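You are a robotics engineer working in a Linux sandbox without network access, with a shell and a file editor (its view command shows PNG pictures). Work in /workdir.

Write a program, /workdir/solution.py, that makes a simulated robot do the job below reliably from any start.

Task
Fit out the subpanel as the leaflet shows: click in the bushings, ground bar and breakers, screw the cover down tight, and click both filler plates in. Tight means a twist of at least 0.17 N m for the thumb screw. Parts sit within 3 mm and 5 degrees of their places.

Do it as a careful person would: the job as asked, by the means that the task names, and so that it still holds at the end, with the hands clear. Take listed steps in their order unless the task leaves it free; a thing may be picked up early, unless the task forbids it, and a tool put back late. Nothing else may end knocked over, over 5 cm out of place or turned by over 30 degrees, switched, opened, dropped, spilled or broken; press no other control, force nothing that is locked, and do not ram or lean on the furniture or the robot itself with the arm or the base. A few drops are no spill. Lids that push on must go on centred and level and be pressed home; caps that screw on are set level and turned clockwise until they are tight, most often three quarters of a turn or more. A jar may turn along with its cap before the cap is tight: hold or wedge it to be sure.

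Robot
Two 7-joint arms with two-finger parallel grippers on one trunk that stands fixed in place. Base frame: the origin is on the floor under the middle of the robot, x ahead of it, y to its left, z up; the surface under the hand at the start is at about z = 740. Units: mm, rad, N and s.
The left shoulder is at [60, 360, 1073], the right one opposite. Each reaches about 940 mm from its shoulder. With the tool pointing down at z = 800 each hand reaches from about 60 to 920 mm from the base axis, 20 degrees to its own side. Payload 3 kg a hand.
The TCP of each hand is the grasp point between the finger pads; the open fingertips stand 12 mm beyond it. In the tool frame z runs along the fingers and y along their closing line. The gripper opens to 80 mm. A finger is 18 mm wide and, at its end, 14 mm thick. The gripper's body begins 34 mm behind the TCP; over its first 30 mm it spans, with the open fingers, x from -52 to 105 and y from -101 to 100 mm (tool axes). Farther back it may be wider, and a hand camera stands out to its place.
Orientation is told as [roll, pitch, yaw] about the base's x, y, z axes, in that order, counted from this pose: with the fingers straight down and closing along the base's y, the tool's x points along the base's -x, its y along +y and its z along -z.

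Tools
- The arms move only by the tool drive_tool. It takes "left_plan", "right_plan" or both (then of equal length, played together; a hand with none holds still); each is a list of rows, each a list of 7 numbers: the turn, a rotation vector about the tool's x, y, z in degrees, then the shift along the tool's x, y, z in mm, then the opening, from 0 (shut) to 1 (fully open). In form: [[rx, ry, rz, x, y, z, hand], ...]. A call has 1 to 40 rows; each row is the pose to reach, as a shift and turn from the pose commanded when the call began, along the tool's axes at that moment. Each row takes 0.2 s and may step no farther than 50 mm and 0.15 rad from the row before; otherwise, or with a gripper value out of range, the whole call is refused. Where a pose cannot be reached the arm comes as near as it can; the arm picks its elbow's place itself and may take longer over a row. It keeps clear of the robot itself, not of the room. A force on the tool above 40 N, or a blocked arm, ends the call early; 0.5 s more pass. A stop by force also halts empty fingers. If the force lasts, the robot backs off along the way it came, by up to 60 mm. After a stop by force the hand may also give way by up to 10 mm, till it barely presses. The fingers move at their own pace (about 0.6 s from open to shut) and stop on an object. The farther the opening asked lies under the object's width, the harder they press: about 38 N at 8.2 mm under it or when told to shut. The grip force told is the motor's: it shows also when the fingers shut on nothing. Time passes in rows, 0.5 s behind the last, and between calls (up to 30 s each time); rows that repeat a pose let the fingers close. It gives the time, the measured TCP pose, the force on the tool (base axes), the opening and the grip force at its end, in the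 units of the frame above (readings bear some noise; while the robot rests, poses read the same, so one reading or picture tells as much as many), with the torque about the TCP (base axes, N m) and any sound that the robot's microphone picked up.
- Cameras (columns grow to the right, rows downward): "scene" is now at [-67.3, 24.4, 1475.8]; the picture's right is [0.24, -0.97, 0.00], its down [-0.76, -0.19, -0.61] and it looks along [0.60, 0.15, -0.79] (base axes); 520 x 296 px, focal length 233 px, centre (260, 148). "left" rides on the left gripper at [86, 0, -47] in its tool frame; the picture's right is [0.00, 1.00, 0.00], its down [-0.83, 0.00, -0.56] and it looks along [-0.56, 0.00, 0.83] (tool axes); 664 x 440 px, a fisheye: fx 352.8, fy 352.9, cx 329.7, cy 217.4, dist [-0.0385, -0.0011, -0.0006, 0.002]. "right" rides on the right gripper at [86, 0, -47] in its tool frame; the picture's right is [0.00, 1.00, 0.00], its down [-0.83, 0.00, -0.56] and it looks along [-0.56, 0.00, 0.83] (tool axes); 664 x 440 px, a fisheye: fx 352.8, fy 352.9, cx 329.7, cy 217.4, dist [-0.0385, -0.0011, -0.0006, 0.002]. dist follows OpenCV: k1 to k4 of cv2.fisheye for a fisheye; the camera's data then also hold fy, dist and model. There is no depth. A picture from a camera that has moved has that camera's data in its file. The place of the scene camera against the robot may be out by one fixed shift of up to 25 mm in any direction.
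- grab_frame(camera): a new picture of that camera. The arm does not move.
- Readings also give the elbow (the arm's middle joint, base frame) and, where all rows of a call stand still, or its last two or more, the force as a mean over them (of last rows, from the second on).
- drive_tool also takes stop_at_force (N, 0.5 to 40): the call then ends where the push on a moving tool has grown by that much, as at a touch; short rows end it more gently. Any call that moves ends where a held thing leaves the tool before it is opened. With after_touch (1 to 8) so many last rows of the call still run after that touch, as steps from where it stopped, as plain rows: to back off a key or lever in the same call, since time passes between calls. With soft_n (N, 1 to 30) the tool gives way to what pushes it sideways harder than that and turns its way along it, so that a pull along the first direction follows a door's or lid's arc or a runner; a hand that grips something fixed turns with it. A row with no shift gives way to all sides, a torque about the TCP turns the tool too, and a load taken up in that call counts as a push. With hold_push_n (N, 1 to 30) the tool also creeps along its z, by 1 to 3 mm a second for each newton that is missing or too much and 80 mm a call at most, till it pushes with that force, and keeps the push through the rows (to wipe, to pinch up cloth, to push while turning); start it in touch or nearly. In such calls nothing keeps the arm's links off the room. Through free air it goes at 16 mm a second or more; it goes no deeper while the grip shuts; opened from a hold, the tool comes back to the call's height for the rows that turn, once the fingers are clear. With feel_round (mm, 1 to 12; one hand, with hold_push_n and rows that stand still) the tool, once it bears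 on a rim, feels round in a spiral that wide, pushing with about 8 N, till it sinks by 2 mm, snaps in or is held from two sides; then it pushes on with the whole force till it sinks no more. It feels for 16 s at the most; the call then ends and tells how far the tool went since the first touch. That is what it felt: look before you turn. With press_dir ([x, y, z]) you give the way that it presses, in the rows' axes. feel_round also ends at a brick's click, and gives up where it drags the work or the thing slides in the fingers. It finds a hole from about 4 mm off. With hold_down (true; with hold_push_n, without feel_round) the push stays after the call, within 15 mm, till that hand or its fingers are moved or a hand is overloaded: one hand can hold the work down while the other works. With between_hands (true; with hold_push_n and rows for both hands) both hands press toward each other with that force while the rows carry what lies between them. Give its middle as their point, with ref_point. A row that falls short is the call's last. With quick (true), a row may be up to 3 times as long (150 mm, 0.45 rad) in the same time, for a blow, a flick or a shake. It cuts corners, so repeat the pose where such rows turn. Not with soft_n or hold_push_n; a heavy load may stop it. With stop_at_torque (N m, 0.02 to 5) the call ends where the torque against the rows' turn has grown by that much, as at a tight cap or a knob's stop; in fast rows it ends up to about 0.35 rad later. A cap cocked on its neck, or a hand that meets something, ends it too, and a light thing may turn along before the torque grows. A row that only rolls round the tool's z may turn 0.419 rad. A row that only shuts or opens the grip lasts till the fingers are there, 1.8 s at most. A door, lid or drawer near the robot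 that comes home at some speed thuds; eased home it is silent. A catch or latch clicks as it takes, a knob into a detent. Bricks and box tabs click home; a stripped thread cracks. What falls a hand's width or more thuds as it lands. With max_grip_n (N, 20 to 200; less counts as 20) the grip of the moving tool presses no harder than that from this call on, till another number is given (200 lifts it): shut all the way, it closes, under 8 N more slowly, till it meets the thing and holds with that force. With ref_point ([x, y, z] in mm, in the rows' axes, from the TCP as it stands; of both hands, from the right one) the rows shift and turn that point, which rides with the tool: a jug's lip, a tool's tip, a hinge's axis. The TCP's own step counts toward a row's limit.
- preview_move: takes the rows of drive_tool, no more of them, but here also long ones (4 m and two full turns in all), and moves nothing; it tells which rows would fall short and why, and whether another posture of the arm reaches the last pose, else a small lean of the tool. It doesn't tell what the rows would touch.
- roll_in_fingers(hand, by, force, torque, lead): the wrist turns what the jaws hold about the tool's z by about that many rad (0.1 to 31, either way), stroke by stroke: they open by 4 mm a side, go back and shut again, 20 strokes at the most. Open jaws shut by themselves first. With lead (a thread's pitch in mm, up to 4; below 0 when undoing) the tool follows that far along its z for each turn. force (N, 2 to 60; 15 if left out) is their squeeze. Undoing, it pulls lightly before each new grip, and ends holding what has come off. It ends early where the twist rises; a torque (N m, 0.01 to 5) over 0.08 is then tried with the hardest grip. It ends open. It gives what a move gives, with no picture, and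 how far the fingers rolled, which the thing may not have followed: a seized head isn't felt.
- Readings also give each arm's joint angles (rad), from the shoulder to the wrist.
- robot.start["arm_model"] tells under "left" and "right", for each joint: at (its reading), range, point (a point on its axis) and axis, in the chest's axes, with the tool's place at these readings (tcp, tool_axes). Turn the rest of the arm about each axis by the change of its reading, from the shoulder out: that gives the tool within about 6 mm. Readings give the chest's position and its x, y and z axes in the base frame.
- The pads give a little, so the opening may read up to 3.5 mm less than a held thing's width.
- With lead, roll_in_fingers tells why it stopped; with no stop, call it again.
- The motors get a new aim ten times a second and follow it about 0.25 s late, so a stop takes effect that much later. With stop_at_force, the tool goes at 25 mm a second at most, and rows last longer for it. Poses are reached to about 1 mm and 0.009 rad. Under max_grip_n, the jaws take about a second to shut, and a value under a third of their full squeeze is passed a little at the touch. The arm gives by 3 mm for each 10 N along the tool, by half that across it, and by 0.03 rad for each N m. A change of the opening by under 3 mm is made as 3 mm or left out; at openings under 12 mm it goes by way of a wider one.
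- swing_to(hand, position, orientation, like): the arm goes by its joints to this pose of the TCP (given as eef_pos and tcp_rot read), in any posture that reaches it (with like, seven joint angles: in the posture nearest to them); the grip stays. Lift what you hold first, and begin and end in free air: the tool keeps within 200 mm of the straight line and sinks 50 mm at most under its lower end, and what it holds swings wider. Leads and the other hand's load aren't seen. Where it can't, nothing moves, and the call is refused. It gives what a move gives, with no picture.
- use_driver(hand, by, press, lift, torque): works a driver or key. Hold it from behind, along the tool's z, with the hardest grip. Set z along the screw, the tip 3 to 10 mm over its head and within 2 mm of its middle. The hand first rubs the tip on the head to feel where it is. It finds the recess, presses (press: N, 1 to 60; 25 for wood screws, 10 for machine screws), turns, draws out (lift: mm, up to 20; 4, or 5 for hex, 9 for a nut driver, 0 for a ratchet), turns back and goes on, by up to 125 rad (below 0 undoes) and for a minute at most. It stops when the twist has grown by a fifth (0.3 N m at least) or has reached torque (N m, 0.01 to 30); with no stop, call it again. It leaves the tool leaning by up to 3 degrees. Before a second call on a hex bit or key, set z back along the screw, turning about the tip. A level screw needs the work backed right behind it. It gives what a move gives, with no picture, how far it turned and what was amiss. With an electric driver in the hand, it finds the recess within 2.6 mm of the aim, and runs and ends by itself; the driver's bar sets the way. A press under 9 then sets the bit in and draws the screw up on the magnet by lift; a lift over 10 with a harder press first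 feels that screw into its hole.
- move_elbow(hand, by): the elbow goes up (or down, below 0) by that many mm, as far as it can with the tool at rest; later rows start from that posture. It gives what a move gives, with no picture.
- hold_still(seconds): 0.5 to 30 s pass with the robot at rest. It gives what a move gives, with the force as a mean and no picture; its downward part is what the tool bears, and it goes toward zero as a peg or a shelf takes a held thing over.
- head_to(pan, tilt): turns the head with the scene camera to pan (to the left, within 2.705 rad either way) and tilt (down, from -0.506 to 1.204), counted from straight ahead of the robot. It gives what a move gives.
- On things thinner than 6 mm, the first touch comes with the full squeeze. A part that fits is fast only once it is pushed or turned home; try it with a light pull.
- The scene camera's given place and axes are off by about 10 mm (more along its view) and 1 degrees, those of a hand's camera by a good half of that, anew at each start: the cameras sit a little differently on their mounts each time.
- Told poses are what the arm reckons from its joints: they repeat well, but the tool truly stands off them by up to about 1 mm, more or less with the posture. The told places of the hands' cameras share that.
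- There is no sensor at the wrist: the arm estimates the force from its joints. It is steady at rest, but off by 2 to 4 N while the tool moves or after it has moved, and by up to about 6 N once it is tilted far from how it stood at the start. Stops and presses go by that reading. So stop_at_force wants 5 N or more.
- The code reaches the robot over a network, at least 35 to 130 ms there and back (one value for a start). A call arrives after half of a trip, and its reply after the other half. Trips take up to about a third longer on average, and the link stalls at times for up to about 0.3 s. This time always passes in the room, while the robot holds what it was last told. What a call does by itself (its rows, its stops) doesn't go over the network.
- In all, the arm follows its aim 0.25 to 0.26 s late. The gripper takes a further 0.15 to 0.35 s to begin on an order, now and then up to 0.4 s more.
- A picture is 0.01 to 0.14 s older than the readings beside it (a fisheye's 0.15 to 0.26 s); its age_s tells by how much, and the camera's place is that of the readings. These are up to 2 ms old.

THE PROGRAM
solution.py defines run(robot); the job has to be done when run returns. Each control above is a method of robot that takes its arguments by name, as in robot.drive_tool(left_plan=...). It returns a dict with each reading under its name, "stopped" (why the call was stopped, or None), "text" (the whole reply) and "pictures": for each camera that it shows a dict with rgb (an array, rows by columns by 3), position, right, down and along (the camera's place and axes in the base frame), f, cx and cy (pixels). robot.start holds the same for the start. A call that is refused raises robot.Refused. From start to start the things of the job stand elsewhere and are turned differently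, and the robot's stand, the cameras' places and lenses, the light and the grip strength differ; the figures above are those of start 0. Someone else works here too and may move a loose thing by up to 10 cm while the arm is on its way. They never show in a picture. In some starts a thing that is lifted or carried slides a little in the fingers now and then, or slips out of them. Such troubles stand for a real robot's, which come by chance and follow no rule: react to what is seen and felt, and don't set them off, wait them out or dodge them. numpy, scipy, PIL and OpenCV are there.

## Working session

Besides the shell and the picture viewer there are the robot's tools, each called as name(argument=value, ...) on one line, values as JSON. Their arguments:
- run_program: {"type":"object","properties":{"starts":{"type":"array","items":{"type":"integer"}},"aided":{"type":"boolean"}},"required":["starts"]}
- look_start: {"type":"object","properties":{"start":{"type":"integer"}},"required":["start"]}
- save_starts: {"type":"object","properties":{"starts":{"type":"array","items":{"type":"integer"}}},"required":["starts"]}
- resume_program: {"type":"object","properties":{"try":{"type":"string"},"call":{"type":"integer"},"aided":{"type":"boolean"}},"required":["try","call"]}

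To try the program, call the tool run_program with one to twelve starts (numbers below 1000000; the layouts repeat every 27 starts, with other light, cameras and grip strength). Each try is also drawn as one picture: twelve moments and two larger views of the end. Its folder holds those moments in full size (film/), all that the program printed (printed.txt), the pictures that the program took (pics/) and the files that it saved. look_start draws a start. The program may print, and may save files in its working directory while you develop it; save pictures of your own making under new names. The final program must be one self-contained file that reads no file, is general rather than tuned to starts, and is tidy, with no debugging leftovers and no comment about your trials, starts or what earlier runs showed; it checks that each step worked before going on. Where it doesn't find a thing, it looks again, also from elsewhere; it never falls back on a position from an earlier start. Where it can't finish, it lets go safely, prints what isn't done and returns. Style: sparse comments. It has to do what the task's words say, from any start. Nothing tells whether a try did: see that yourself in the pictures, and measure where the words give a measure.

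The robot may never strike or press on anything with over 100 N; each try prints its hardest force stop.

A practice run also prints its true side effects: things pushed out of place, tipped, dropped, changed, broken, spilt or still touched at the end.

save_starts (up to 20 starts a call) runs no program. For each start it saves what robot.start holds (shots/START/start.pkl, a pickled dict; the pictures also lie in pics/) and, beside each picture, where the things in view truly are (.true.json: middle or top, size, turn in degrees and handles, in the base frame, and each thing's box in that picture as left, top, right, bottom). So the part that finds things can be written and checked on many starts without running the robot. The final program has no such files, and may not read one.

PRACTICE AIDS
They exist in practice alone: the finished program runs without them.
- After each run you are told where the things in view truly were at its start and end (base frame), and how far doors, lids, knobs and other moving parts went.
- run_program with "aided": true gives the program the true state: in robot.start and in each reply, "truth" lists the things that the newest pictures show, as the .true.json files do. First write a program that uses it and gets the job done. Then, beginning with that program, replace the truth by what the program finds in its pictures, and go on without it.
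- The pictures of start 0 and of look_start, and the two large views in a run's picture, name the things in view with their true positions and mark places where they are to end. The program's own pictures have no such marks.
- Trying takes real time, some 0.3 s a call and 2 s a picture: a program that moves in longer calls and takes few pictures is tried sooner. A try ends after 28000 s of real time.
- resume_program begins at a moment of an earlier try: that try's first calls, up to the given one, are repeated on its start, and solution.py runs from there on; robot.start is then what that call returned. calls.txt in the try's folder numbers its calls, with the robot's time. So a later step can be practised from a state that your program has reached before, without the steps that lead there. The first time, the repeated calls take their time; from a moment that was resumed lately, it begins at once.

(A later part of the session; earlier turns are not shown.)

```bash
cd /workdir && ls && wc -l src/*.py && cat build.py && cat hooks.py && ls runs | tail -20
```

```text
all.py
box0.pkl
build.py
cal0.pkl
cal0r.pkl
dev.py
ed.py
ex.sh
exp.py
exps
f.sh
hooks.py
key.py
lg.py
mv.py
old
pics
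runs
shots
show.py
show2.py
solution.py
src
start0
t6.py
t9.py
tools
tr.py
v
xlib.py
   165 src/a_core.py
   214 src/b_models.py
   572 src/c_vision.py
   108 src/d_arm.py
   183 src/e_scene.py
   685 src/f_plan.py
   531 src/g_job.py
  2458 total
"""build.py [steps=N] [until=shape] [skip=a,b] [resume=try:call] | final"""
import sys,glob,pickle,zlib,base64
src=''.join(open(f).read() for f in sorted(glob.glob('/workdir/src/*.py')))
o=dict(a.split('=') for a in sys.argv[1:] if '=' in a)
if 'final' not in sys.argv:
    res=None
    if 'resume' in o:
        res={}
        for r in o['resume'].split(','):
            t,c=r.split(':'); dr=glob.glob(f'/workdir/runs/{t}*')[0]; d=[e for e in pickle.load(open(dr+'/log.pkl','rb')) if e['kind']=='state' and e['calls']==int(c)][0]
            d['arm_model']=pickle.load(open(f"/workdir/shots/{int(dr.split('start')[1].split('_')[0])%27}/start.pkl",'rb'))['arm_model']
            res[[float(l.split()[1]) for l in open(dr+'/calls.txt') if l.split()[0]==c][0]]=d
        res=base64.b64encode(zlib.compress(pickle.dumps(res))).decode()
    src+=open('/workdir/hooks.py').read()+f"\nSTEPS={o.get('steps',999)}; UNTIL={o.get('until')!r}; SKIP={o.get('skip','').split(',')!r}; RESUME={res!r}\n"
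open('/workdir/solution.py','w').write(src); compile(src,'s','exec'); print(len(src.splitlines()),'lines')


# ---- development hooks
import pickle, time, traceback, zlib, base64, os
np.set_printoptions(precision=1, suppress=True, linewidth=170)
QUIET = False; LOG = []; STATE = {'calls': 0, 'pics': 0, 'truth': [], 'time': 0}
class Proxy:
    def __init__(self, robot): self._r = robot; self.start = robot.start; self.Refused = robot.Refused
    def __getattr__(self, name):
        def call(**k):
            STATE['calls'] += 1
            try: r = getattr(self._r, name)(**k)
            except self._r.Refused as e:
                STATE['calls'] -= 1; QUIET or print('   refused', name, str(e)[:60], k.get('hand'), np.array(k.get('position', [])), np.array(k.get('like', []))); raise
            STATE['time'] = r.get('time', STATE['time']); STATE['text'] = r['text']
            if name == 'grab_frame': STATE['truth'] = r.get('truth') or []
            for l in r['text'].splitlines():
                if 'heard' in l or 'out of reach' in l or 'stopped' in l and 'as much as was asked' not in l: print(f'      [{STATE["calls"]}] {name}', l.split('; the commanded')[0][:150], np.array(r[k['hand'] + '_eef_pos']) if 'hand' in k else '')
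            return r
        return call
_look = Arm.look
def look(self):
    v = _look(self); STATE['pics'] += 1; STATE['view'] = v
    LOG.append(dict(kind='view', n=STATE['pics'], call=STATE['calls'], side=self.side, told=v.told.copy(), tool=v.tool, gap=v.gap, mount=self.mount, focal=v.focal, centre=v.centre, dist=v.dist, png=cv2.imencode('.png', v.rgb)[1]))
    return v
Arm.look = look
def pack(t): return (t.shape.name, t.T.copy(), t.colour, t.share)
def note(self, tag, thing, T, value, E):
    txt = f'   [{STATE["calls"]}|{STATE["pics"]}] {tag} {value if not isinstance(value, float) else round(value, 2)} '
    txt += f'{E[:3, 3]} {rotvec(E) / DEG}' if tag not in ('press', 'touch', 'roll', 'twist') else f'{apply(inv(self.scene.box.T), E[:3, 3])}'
    if T is not None:
        LOG.append(dict(kind='fit', tag=tag, n=STATE['pics'], shape=thing.shape.name, T=T, before=thing.T.copy(), E=E, things=[pack(t) for t in self.scene.things if t is not thing]))
        if STATE['truth'] and tag != 'box':
            m = apply(T, thing.shape.middle); u = min(STATE['truth'], key=lambda u: np.linalg.norm(u['centre'] - m)); txt += f' truth-est {u["centre"] - m} tilt {u["tilt"]}'
    print(txt[:230] if tag not in ('roll', 'twist') else txt)
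Job.note = note
def dump(job):
    sc = job.scene; names = [[s.place + s.name for s in g if not s.done] for g in job.groups]
    return dict(box=pack(sc.box), loose=[pack(t) for t in sc.loose], fitted=[pack(t) for t in sc.fitted], fixed=sc.fixed.heights.astype(np.float16), open=np.packbits(sc.open), groups=names,
                arms=[(a.mount, a.offset, a.opening) for a in job.arms], calls=STATE['calls'])
def restore(job, d):
    SH = {s.name: s for s in PARTS + [BOX, COVER]}; mk = lambda p: Thing(SH[p[0]], p[1], p[2], p[3]); sc = job.scene
    sc.box, sc.loose, sc.fitted = mk(d['box']), [mk(p) for p in d['loose']], [mk(p) for p in d['fitted']]
    sc.fixed = Relief(TABLE, d['fixed']); sc.open = np.unpackbits(d['open'])[:sc.open.size].reshape(TABLE.shape) > 0
    keep = sum(d['groups'], []); job.groups = [g for g in ([s for s in g if s.place + s.name in keep] for g in job.groups) if g]
    for a, (m, o, g) in zip(job.arms, d['arms']): a.mount, a.offset, a.opening = m, o, g
    STATE['calls'] = d['calls']
class Done(BaseException): pass
_advance = Job.advance
def advance(self, group):
    LOG.append(dict(kind='state', **dump(self)))
    STATE['steps'] = STATE.get('steps', 0) + 1
    if STATE['steps'] > STEPS or group[0].shape.name == UNTIL: raise Done
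    print(f'== call {STATE["calls"]} t={STATE["time"]:.0f} wall={time.time() - STATE["t0"]:.0f}', group[0].name)
    _advance(self, group)
Job.advance = advance
def wrap(name):
    f = getattr(Job, name)
    def g(self, *a, **k):
        st = [s for s in a if isinstance(s, Stop)][-1]
        print(f'  {name}', a[0].name if name in ('pick', 'push') else '', st.arm.side, st.T[:3, 3].round(), 'tilt', int(np.arccos(np.clip(-st.T[2, 2], -1, 1)) / DEG), 'w', st.width, st.seat.place if st.seat else '' if st.end is None else (st.opening, (st.end - st.T)[:3, 3]))
        return f(self, *a, **k)
    setattr(Job, name, g)
for n in ('pick', 'push', 'put_down', 'pass_over', 'install'): wrap(n)
def make_job(robot):
    STATE['t0'] = time.time(); d = None
    if RESUME and robot.start['time'] > 1:
        res = pickle.loads(zlib.decompress(base64.b64decode(RESUME))); d = res[min(res, key=lambda t: abs(t - robot.start['time']))]
        robot.start.setdefault('arm_model', d['arm_model'])
    job = Job(Proxy(robot))
    if d: restore(job, d)
    if SKIP: job.groups = [g for g in job.groups if g[0].shape.name not in SKIP]
    return job
def main(job): job.run()
def run(robot):
    job = make_job(robot)
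    try: main(job)
    except Done: pass
    except Exception: traceback.print_exc(file=__import__('sys').stdout)
    print('END call', STATE['calls'], 't', STATE['time'], 'wall', round(time.time() - STATE['t0']))
    pickle.dump(LOG, open('log.pkl', 'wb'))

_print = print
def print(*a, **k):
    import io
    b = io.StringIO(); _print(*a, file=b); line = b.getvalue(); open('full.txt', 'a').write(line)
    if not line.startswith(('  ', '==')) or line.startswith('  File'): _print(f'{STATE["calls"]}', line, end='')
024_start56
024_start57
025_start70
026_start70
027_start61
027_start64
027_start67
027_start70
028_start100
028_start83
028_start90
028_start93
029_start100
029_start83
029_start90
029_start93
030_start12
030_start19
030_start2
030_start9
```

```bash
cd /workdir && cat src/a_core.py src/b_models.py
```

```text
"""Fits out a subpanel: bushings, ground bar, breakers, cover, thumb screws and filler plates."""
import collections
import copy
import dataclasses
import functools
import itertools

import cv2
import numpy as np
from scipy import ndimage
from scipy.optimize import least_squares
from scipy.spatial import ConvexHull, KDTree
from scipy.spatial.transform import Rotation

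X, Y, Z = np.eye(3)
DOWN = np.diag([-1.0, 1.0, -1.0])
DEG = np.pi / 180
TABLE_Z = 740.0


class Trouble(Exception):
    """A step went wrong in a way that a new look and a new plan may mend."""


# ---------------------------------------------------------------- poses

def unit(v):
    v = np.asarray(v, float)
    return v / (np.linalg.norm(v, axis=-1, keepdims=True) + 1e-12)


def pose(R=None, p=(0, 0, 0)):
    T = np.eye(4)
    if R is not None:
        T[:3, :3] = R
    T[:3, 3] = p
    return T


def shift(*p):
    return pose(None, p if len(p) == 3 else p[0])


def turn(axis, angle=1.0):
    return pose(Rotation.from_rotvec(np.asarray(axis, float) * angle).as_matrix())


def twist(v):
    return pose(Rotation.from_rotvec(v[:3]).as_matrix(), v[3:])


def about(point, T):
    return shift(point) @ T @ shift(-np.asarray(point))


def inv(T):
    return np.linalg.inv(T)


def apply(T, points):
    return np.asarray(points, float) @ np.swapaxes(T[..., :3, :3], -1, -2) + (
        T[..., None, :3, 3] if T.ndim > 2 else T[:3, 3])


def rotvec(T):
    return Rotation.from_matrix(T[..., :3, :3]).as_rotvec()


def apart(A, B):
    """Distance and angle between two poses."""
    return np.linalg.norm(A[:3, 3] - B[:3, 3]), np.linalg.norm(rotvec(inv(A) @ B))


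def raised(T, height):
    return shift(0, 0, height) @ T


def flat(points):
    """Points in a plane as complex numbers."""
    return points[..., 0] + 1j * points[..., 1]


# ---------------------------------------------------------------- arm kinematics

class Kinematics:
    def __init__(self, model, chest):
        self.at = np.array(model["at"])
        self.low, self.high = np.array(model["range"]).T
        self.points = apply(chest, model["point"])
        self.axes = unit(np.array(model["axis"]) @ chest[:3, :3].T)
        self.tool = chest @ pose(Rotation.from_matrix(np.array(model["tool_axes"]).T).as_matrix(), model["tcp"])
        self.cross = np.cross(np.eye(3), self.axes[:, None])
        self.sense = np.sign(self.axes[0, 2])

    def forward(self, q):
        """Tool poses, joint points and joint axes for a batch of postures."""
        n = len(q)
        R, p = np.tile(np.eye(3), (n, 1, 1)), np.zeros((n, 3))
        points, axes = np.zeros((n, 7, 3)), np.zeros((n, 7, 3))
        for j, K in enumerate(self.cross):
            points[:, j], axes[:, j] = R @ self.points[j] + p, R @ self.axes[j]
            a = (q[:, j] - self.at[j])[:, None, None]
            R = R @ (np.eye(3) + np.sin(a) * K + (1 - np.cos(a)) * (K @ K))
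            p = points[:, j] - R @ self.points[j]
        T = np.tile(np.eye(4), (n, 1, 1))
        T[:, :3, :3], T[:, :3, 3] = R @ self.tool[:3, :3], R @ self.tool[:3, 3] + p
        return T, points, axes

    def refine(self, goals, q, steps=25, roll_freely=False):
        """Damped least squares from the given postures. Returns the postures and which reach their goal."""
        q = q.copy()
        low, high = self.low + 0.12, self.high - 0.12
        low[3] = 0.50
        for step in range(steps + 1):
            T, points, axes = self.forward(q)
            error = np.c_[(goals[:, :3, 3] - T[:, :3, 3]) / 300,
                          rotvec(goals[:, :3, :3] @ T[:, :3, :3].transpose(0, 2, 1))]
            size = np.linalg.norm(error, axis=1)
            if step == steps or np.all(size < 1e-3):
                break
            J = np.concatenate([np.cross(axes, T[:, None, :3, 3] - points) / 300, axes], axis=2)
            free = np.clip(np.minimum(q - low, high - q) / 0.25, 0.04, 1) * [1, 1, 0.3, 1, 1, 1, 1]
            JW = J * free[:, :, None]
            damping = (1e-4 + 0.05 * size ** 2)[:, None, None] * np.eye(6)
            move = (JW @ np.linalg.solve(J.transpose(0, 2, 1) @ JW + damping, error[:, :, None]))[:, :, 0]
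            q += move * np.minimum(1, 0.5 / (np.abs(move).max(1, keepdims=True) + 1e-9))
            if roll_freely:
                q[:, :6] = np.clip(q[:, :6], low[:6], high[:6])
            else:
                q = np.clip(q, low, high)
        if roll_freely:
            middle = (low[6] + high[6]) / 2
            q[:, 6] = (q[:, 6] - middle + np.pi) % (2 * np.pi) - np.pi + middle
        return q, (size < 4e-3) & (q[:, 6] >= low[6]) & (q[:, 6] <= high[6])

    def may_reach(self, goals):
        return np.linalg.norm(goals[:, :3, 3] - 207 * goals[:, :3, 2] - self.points[0], axis=1) < 812

    def solve(self, goals):
        """Elbow-up postures for a batch of tool poses, and which of them were found."""
        goals = np.asarray(goals).reshape(-1, 4, 4)
        best, found = np.tile(self.at, (len(goals), 1)), np.zeros(len(goals), bool)
        flange = goals[:, :3, 3] - 207 * goals[:, :3, 2] - self.points[0]
        for swivel, wrist in ((0, 0), (0.8, 0.8), (-0.8, -0.8), (0.4, -1.5), (-0.4, 1.5)):
            todo = np.flatnonzero(self.may_reach(goals) & ~found)
            if not len(todo):
                break
            q = np.tile([0, 0.3, swivel, 1.9, wrist, 0.9, 0.0], (len(todo), 1))
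            q[:, 0] = self.sense * np.arctan2(flange[todo, 1], flange[todo, 0]) - 0.6 * swivel
            T, _, axes = self.forward(q)
            want, have = goals[todo, :3, 0], T[:, :3, 0]
            q[:, 6] = np.arctan2((np.cross(have, want) * axes[:, 6]).sum(1), (have * want).sum(1))
            q, ok = self.refine(goals[todo], q, roll_freely=True)
            ok &= (self.forward(q)[1][:, 3, 2] > self.points[0, 2] - 130) & (np.abs(q[:, 2]) < 1.9)
            best[todo[ok]], found[todo[ok]] = q[ok], True
        return best, found

    def balls(self, q):
        """Spheres that cover the forearm and wrist, as centres (n, k, 3) and radii (k)."""
        T, points, axes = self.forward(q)
        elbow, wrist, side = points[:, 3], points[:, 5], axes[:, 5]
        flange = T[:, :3, 3] - 207 * T[:, :3, 2]
        centres = [elbow, 0.7 * elbow + 0.3 * wrist, 0.35 * elbow + 0.65 * wrist, wrist + 50 * side,
                   wrist - 50 * side, flange, flange + 60 * T[:, :3, 2]]
        return np.stack(centres, axis=1), np.array([100, 85, 95, 62, 62, 60, 52.0])


# ---------------------------------------------------------------- shapes

class Solid:
    """A convex piece with one look, its bounding planes and points along its edges."""

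    def __init__(self, corners, look, spacing=3.0, facing=None):
        self.corners, self.look, self.facing = np.asarray(corners, float), look, facing
        hull = ConvexHull(self.corners)
        self.faces = self.corners[hull.simplices]
        self.planes = np.unique(hull.equations.round(6), axis=0)
        rows = []
        for f, (simplex, neighbours) in enumerate(zip(hull.simplices, hull.neighbors)):
            for k, g in enumerate(neighbours):
                n, m = hull.equations[f, :3], hull.equations[g, :3]
                if g > f and n @ m < 0.9999:
                    a, b = self.corners[np.delete(simplex, k)]
                    count = max(1, round(np.linalg.norm(b - a) / spacing))
                    rows += [[a + (b - a) * (i + 0.5) / count, unit(b - a), n, m] for i in range(count)]
        self.edges = np.array(rows)

    def depth(self, points):
        """How far outside the points lie (negative inside)."""
        return (points @ self.planes[:, :3].T + self.planes[:, 3]).max(-1)

    def span(self, origin, direction):
        """Where lines enter and leave the solid; a line misses if it leaves first."""
        rate = direction @ self.planes[:, :3].T
        rate = np.where(np.abs(rate) < 1e-9, 1e-9, rate)
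        t = -(origin @ self.planes[:, :3].T + self.planes[:, 3]) / rate
        return np.where(rate < 0, t, -np.inf).max(-1), np.where(rate > 0, t, np.inf).min(-1)

    def skin(self, spacing):
        """The corners, and points about that far apart on the faces."""
        points = []
        for a, b, c in self.faces:
            n = int(2 * max(np.linalg.norm(e) for e in (a - b, b - c, c - a)) / spacing) + 1
            points += [a + (b - a) * i / n + (c - a) * j / n for i in range(n + 1) for j in range(n + 1 - i)]
        points = np.array(points)
        return np.vstack([self.corners, points[np.unique(np.rint(points / spacing), axis=0, return_index=True)[1]]])


def both(size):
    return (-size, size) if np.isscalar(size) else size


def slab(x, y, z, look="dark", **options):
    return Solid(list(itertools.product(both(x), both(y), both(z))), look, **options)


def drum(radius, z, look="dark", x=0.0, sides=24):
    ring = np.arange(sides) * 2 * np.pi / sides
    return Solid([(x + radius * np.cos(a), radius * np.sin(a), h) for a in ring for h in z], look)


def circle(radius, x, y, z, count=12):
    """Points and tangents along a round mark on a top face."""
    return [((x + radius * np.cos(a), y + radius * np.sin(a), z), (-np.sin(a), np.cos(a), 0))
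            for a in np.arange(count) * 2 * np.pi / count]


@dataclasses.dataclass(eq=False)
class Shape:
    name: str
    look: str
    solids: list
    rests: list = ()       # turns that lay it down in other ways than upright
    count: int = 1
    symmetry: int = 1      # like positions in a turn about z
    pinches: list = ()     # where jaws can close on it: middle, closing line and width
    marks: list = ()       # edges of colour on faces that look along z
    flips: list = ()       # turns that keep the outline, but move the badge
    badge: tuple = ()      # points, the way they face, and a measure of their colour
    body: list = ()        # its solids in more detail, beginning with the one that things may fall on

    def __post_init__(self):
        self.corners = np.vstack([s.corners for s in self.solids])
        self.middle = (self.corners.min(0) + self.corners.max(0)) / 2
        self.radius = np.linalg.norm(self.corners - self.middle, axis=1).max()
        self.round, self.body = self.symmetry > 2, self.body or self.solids
        self.alike = np.array([turn(Z, 2 * np.pi * k / self.symmetry) for k in range(self.symmetry)])
        self.marks = np.array(self.marks, float).reshape(-1, 2, 3)
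        self.rests = [self.settled(R @ shift(-self.middle), 0) for R in (np.eye(4), *self.rests)]

    def settled(self, T, z):
        return raised(T, z - apply(T, self.corners)[:, 2].min())

    def depth(self, points):
        return np.min([s.depth(points) for s in self.solids], axis=0)

    def shown(self, T):
        """The solids whose look can be relied on; bare metal mirrors the table, except on top."""
        return [s for s in self.solids if s.look != "mirror" and (s.facing is None or T[2, :3] @ s.facing > 0.6)]

    def skin(self):
        return np.vstack([s.skin(max(5.0, self.radius / 12)) for s in self.solids])


def chroma(colours):
    return 1 - colours.min(-1) / (colours.max(-1) + 12)


def greenness(colours):
    return colours @ [-3, 3, 0] / (colours.sum(-1) + 30)


def coolness(colours):
    return colours @ [-3, 0, 3] / (colours.sum(-1) + 30)


def breaker_shape(name, half, count):
    solids = [slab(half, 38, (0, 41)), slab(half, 21, (41, 53)), slab(half - 2.5, 4.5, (53, 66), "toggle")]
    pinches = [((0, 0, 48), Y, 42)] + [((0, y, 20.5), Z, 41) for y in (-32, 32)]
    pinches += [((0, y, z), X, 2 * half) for y, z in ((0, 40), (0, 25), (-25, 30), (25, 30))]
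    label = np.array([(x * (half - 4), y, 53.3) for x in (-1, 0, 1) for y in (-18, -15, -12, -9)])
    rests = [turn(Y, 90 * DEG), turn(Y, -90 * DEG), turn(X, 90 * DEG), turn(X, -90 * DEG)]
    return Shape(name, "dark", solids, rests, count, pinches=pinches, flips=[turn(Z, np.pi)], badge=(label, Z, chroma))


def bar_shape():
    screws = np.arange(-45, 46, 15)
    solids = [slab(55, 5, (0, 14), "mirror"), *(drum(3.5, (14, 16), "mirror", x, 8) for x in screws),
              slab(55, 5, (13.5, 14), "pale", facing=Z), slab(55, 5, (0, 0.5), "pale", facing=-Z),
              slab(55, (4.5, 5), (0, 14), "pale", facing=Y), slab(55, (-5, -4.5), (0, 14), "pale", facing=-Y)]
    pinches = [((x, 0, 8), line, width) for x in screws for line, width in ((Y, 10), (Z, 16))]
    return Shape("ground bar", "pale", solids, [turn(X, 90 * DEG), turn(X, np.pi)], 1, 2, pinches,
                 marks=[mark for x in screws for mark in circle(3.5, x, 0, 16.01, 8)],
                 flips=[about((0, 0, 7), turn(X, np.pi))],
                 badge=(np.array([(x, 0, 16.01) for x in screws]), None, greenness))


CORNERS = [(-144, 83), (144, -83), (144, 83), (-144, -83)]
KNOCKOUTS = [(x, 71) for x in (-90, -30, 30, 90)]
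SLOTS = np.arange(12) * 19 - 104.5


def box_shape():
    marks = [((x + 9.5, y, 27), Y) for x in SLOTS[[1, 3, 4, 5, 6, 7, 8, 9]] for y in (-52.5, -51, -49.5, -48)]
    marks += [mark for x, y in KNOCKOUTS for mark in circle(11, x, y, 10.5, 16)]
    marks += [mark for x, y in CORNERS for mark in circle(3.5, x, y, 69.01)]
    ears = slab(176, 11, (0, 2.5), "mirror")
    body = [slab(160, 100, (0, 10.5), "plain"), slab(121, 43, (0, 35), "plain"), slab(60, (-84, -66), (0, 24), "plain"), ears,
            slab(116, (-56, -43), (0, 27)), *(slab((x * 156, x * 160), 100, (0, 69)) for x in (-1, 1)),
            *(slab(160, (y * 96, y * 100), (0, 69)) for y in (-1, 1)),
            *(slab((x * 129, x * 160), (y * 68, y * 100), (60, 69)) for x in (-1, 1) for y in (-1, 1))]
    return Shape("box", "grey", [slab(160, 100, (0, 69), "grey", spacing=6), ears], marks=marks, body=body)


def cover_shape():
    slot, handle = slab(114.5, 22, (0, 10), "hole", spacing=9), slab(40, (-51, -37), (10, 38))
    return Shape("cover", "grey", [slab(164, 104, (0, 10), "grey", spacing=6), slot, handle],
                 marks=[mark for x, y in CORNERS for mark in circle(3.5, x, y, 10.01)],
                 body=[slab(164, 104, (0, 10), "plain"), slot, handle, slab(116, (28, 81), (9, 10), "pale")])


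NARROW, WIDE = breaker_shape("breaker", 9, 6), breaker_shape("double breaker", 18.5, 2)
BAR, BOX, COVER = bar_shape(), box_shape(), cover_shape()
BUSHING = Shape("bushing", "pale", [drum(13.7, (6, 23), "pale"), drum(10.5, (0, 6), "pale"), drum(7, (0, 23), "hole")],
                [turn(X, np.pi), turn(X, 90 * DEG)], 4, 24, [((0, 0, 15), X, 27.4)])
SCREW = Shape("thumb screw", "dark", [drum(12, (18, 30)), drum(7, (14, 18), "grey", sides=12),
                                      drum(2.5, (0, 14), "grey", sides=8)],
              [turn(X, np.pi), turn(X, 90 * DEG)], 4, 24, [((0, 0, 24), X, 24)],
              flips=[about((0, 0, 24), turn(Y, np.pi))],
              badge=(np.array([(0, 0, z) for z in (5, 8, 11, 14, 16)]), None, coolness))
FILLER = Shape("filler plate", "dark", [slab(9, 24, (5.5, 7.5)), slab(8.5, 21, (0, 5.5)), slab(2.5, 12, (7.5, 21.5))],
               [turn(Y, 115 * DEG), turn(Y, 85 * DEG), turn(Y, np.pi)], 2, 2,
               [((0, 0, 15), Y, 24), ((0, 0, 15), X, 5), ((0, 0, 5), Y, 48), ((0, 0, 5), X, 18)])
PARTS = [WIDE, NARROW, BAR, BUSHING, SCREW, FILLER]


class Thing:
    def __init__(self, shape, T, colour=None, share=1.0):
        self.shape, self.T, self.colour, self.share = shape, T, colour, share

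    @property
    def middle(self):
        return apply(self.T, self.shape.middle)

    @property
    def name(self):
        return f"{self.colour} {self.shape.name}" if self.colour else self.shape.name

    def depth(self, points):
        return self.shape.depth(apply(inv(self.T), points))

    def spans(self, point):
        """Whether a point lies over or in the box or the cover."""
        return np.all(np.abs(apply(inv(self.T), point)[:2]) < (164, 104))

    def overlaps(self, other, by=3.0):
        if np.linalg.norm(self.middle - other.middle) > self.shape.radius + other.shape.radius:
            return False
        return any(b.depth(apply(a.T, np.vstack([a.shape.skin, a.shape.middle]))).min() < -by
                   for a, b in ((self, other), (other, self)))


# The hand in its tool frame: body, the block behind it, camera, camera stalk and wrist.
HAND = [Solid([(x * half, y * 101, z) for x in (-1, 1) for y in (-1, 1) for half, z in ((21, -34), (27, -60), (27, -110))],
              "hand"),
        slab((-52, -20), 17, (-82, -44)), slab((78, 110), 16, (-82, -47)),
        Solid([(x, y, z + dz) for x, z in ((26, -94), (80, -70)) for y in (-12, 12) for dz in (-12, 12)], "hand"),
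        drum(45, (-170, -100), sides=12)]


@functools.lru_cache(None)
def finger_solids(gap):
    solids = []
    for side in (1, -1):
        for sections in (((12, 9, 14), (-6, 9, 14)), ((-6, 9, 14), (-20, 10.5, 26), (-40, 10.5, 26))):
            solids.append(Solid([(x * half, side * (gap / 2 + y), z) for z, half, thick in sections
                                 for x in (-1, 1) for y in (0, thick)], "finger", 10))
    return solids
```

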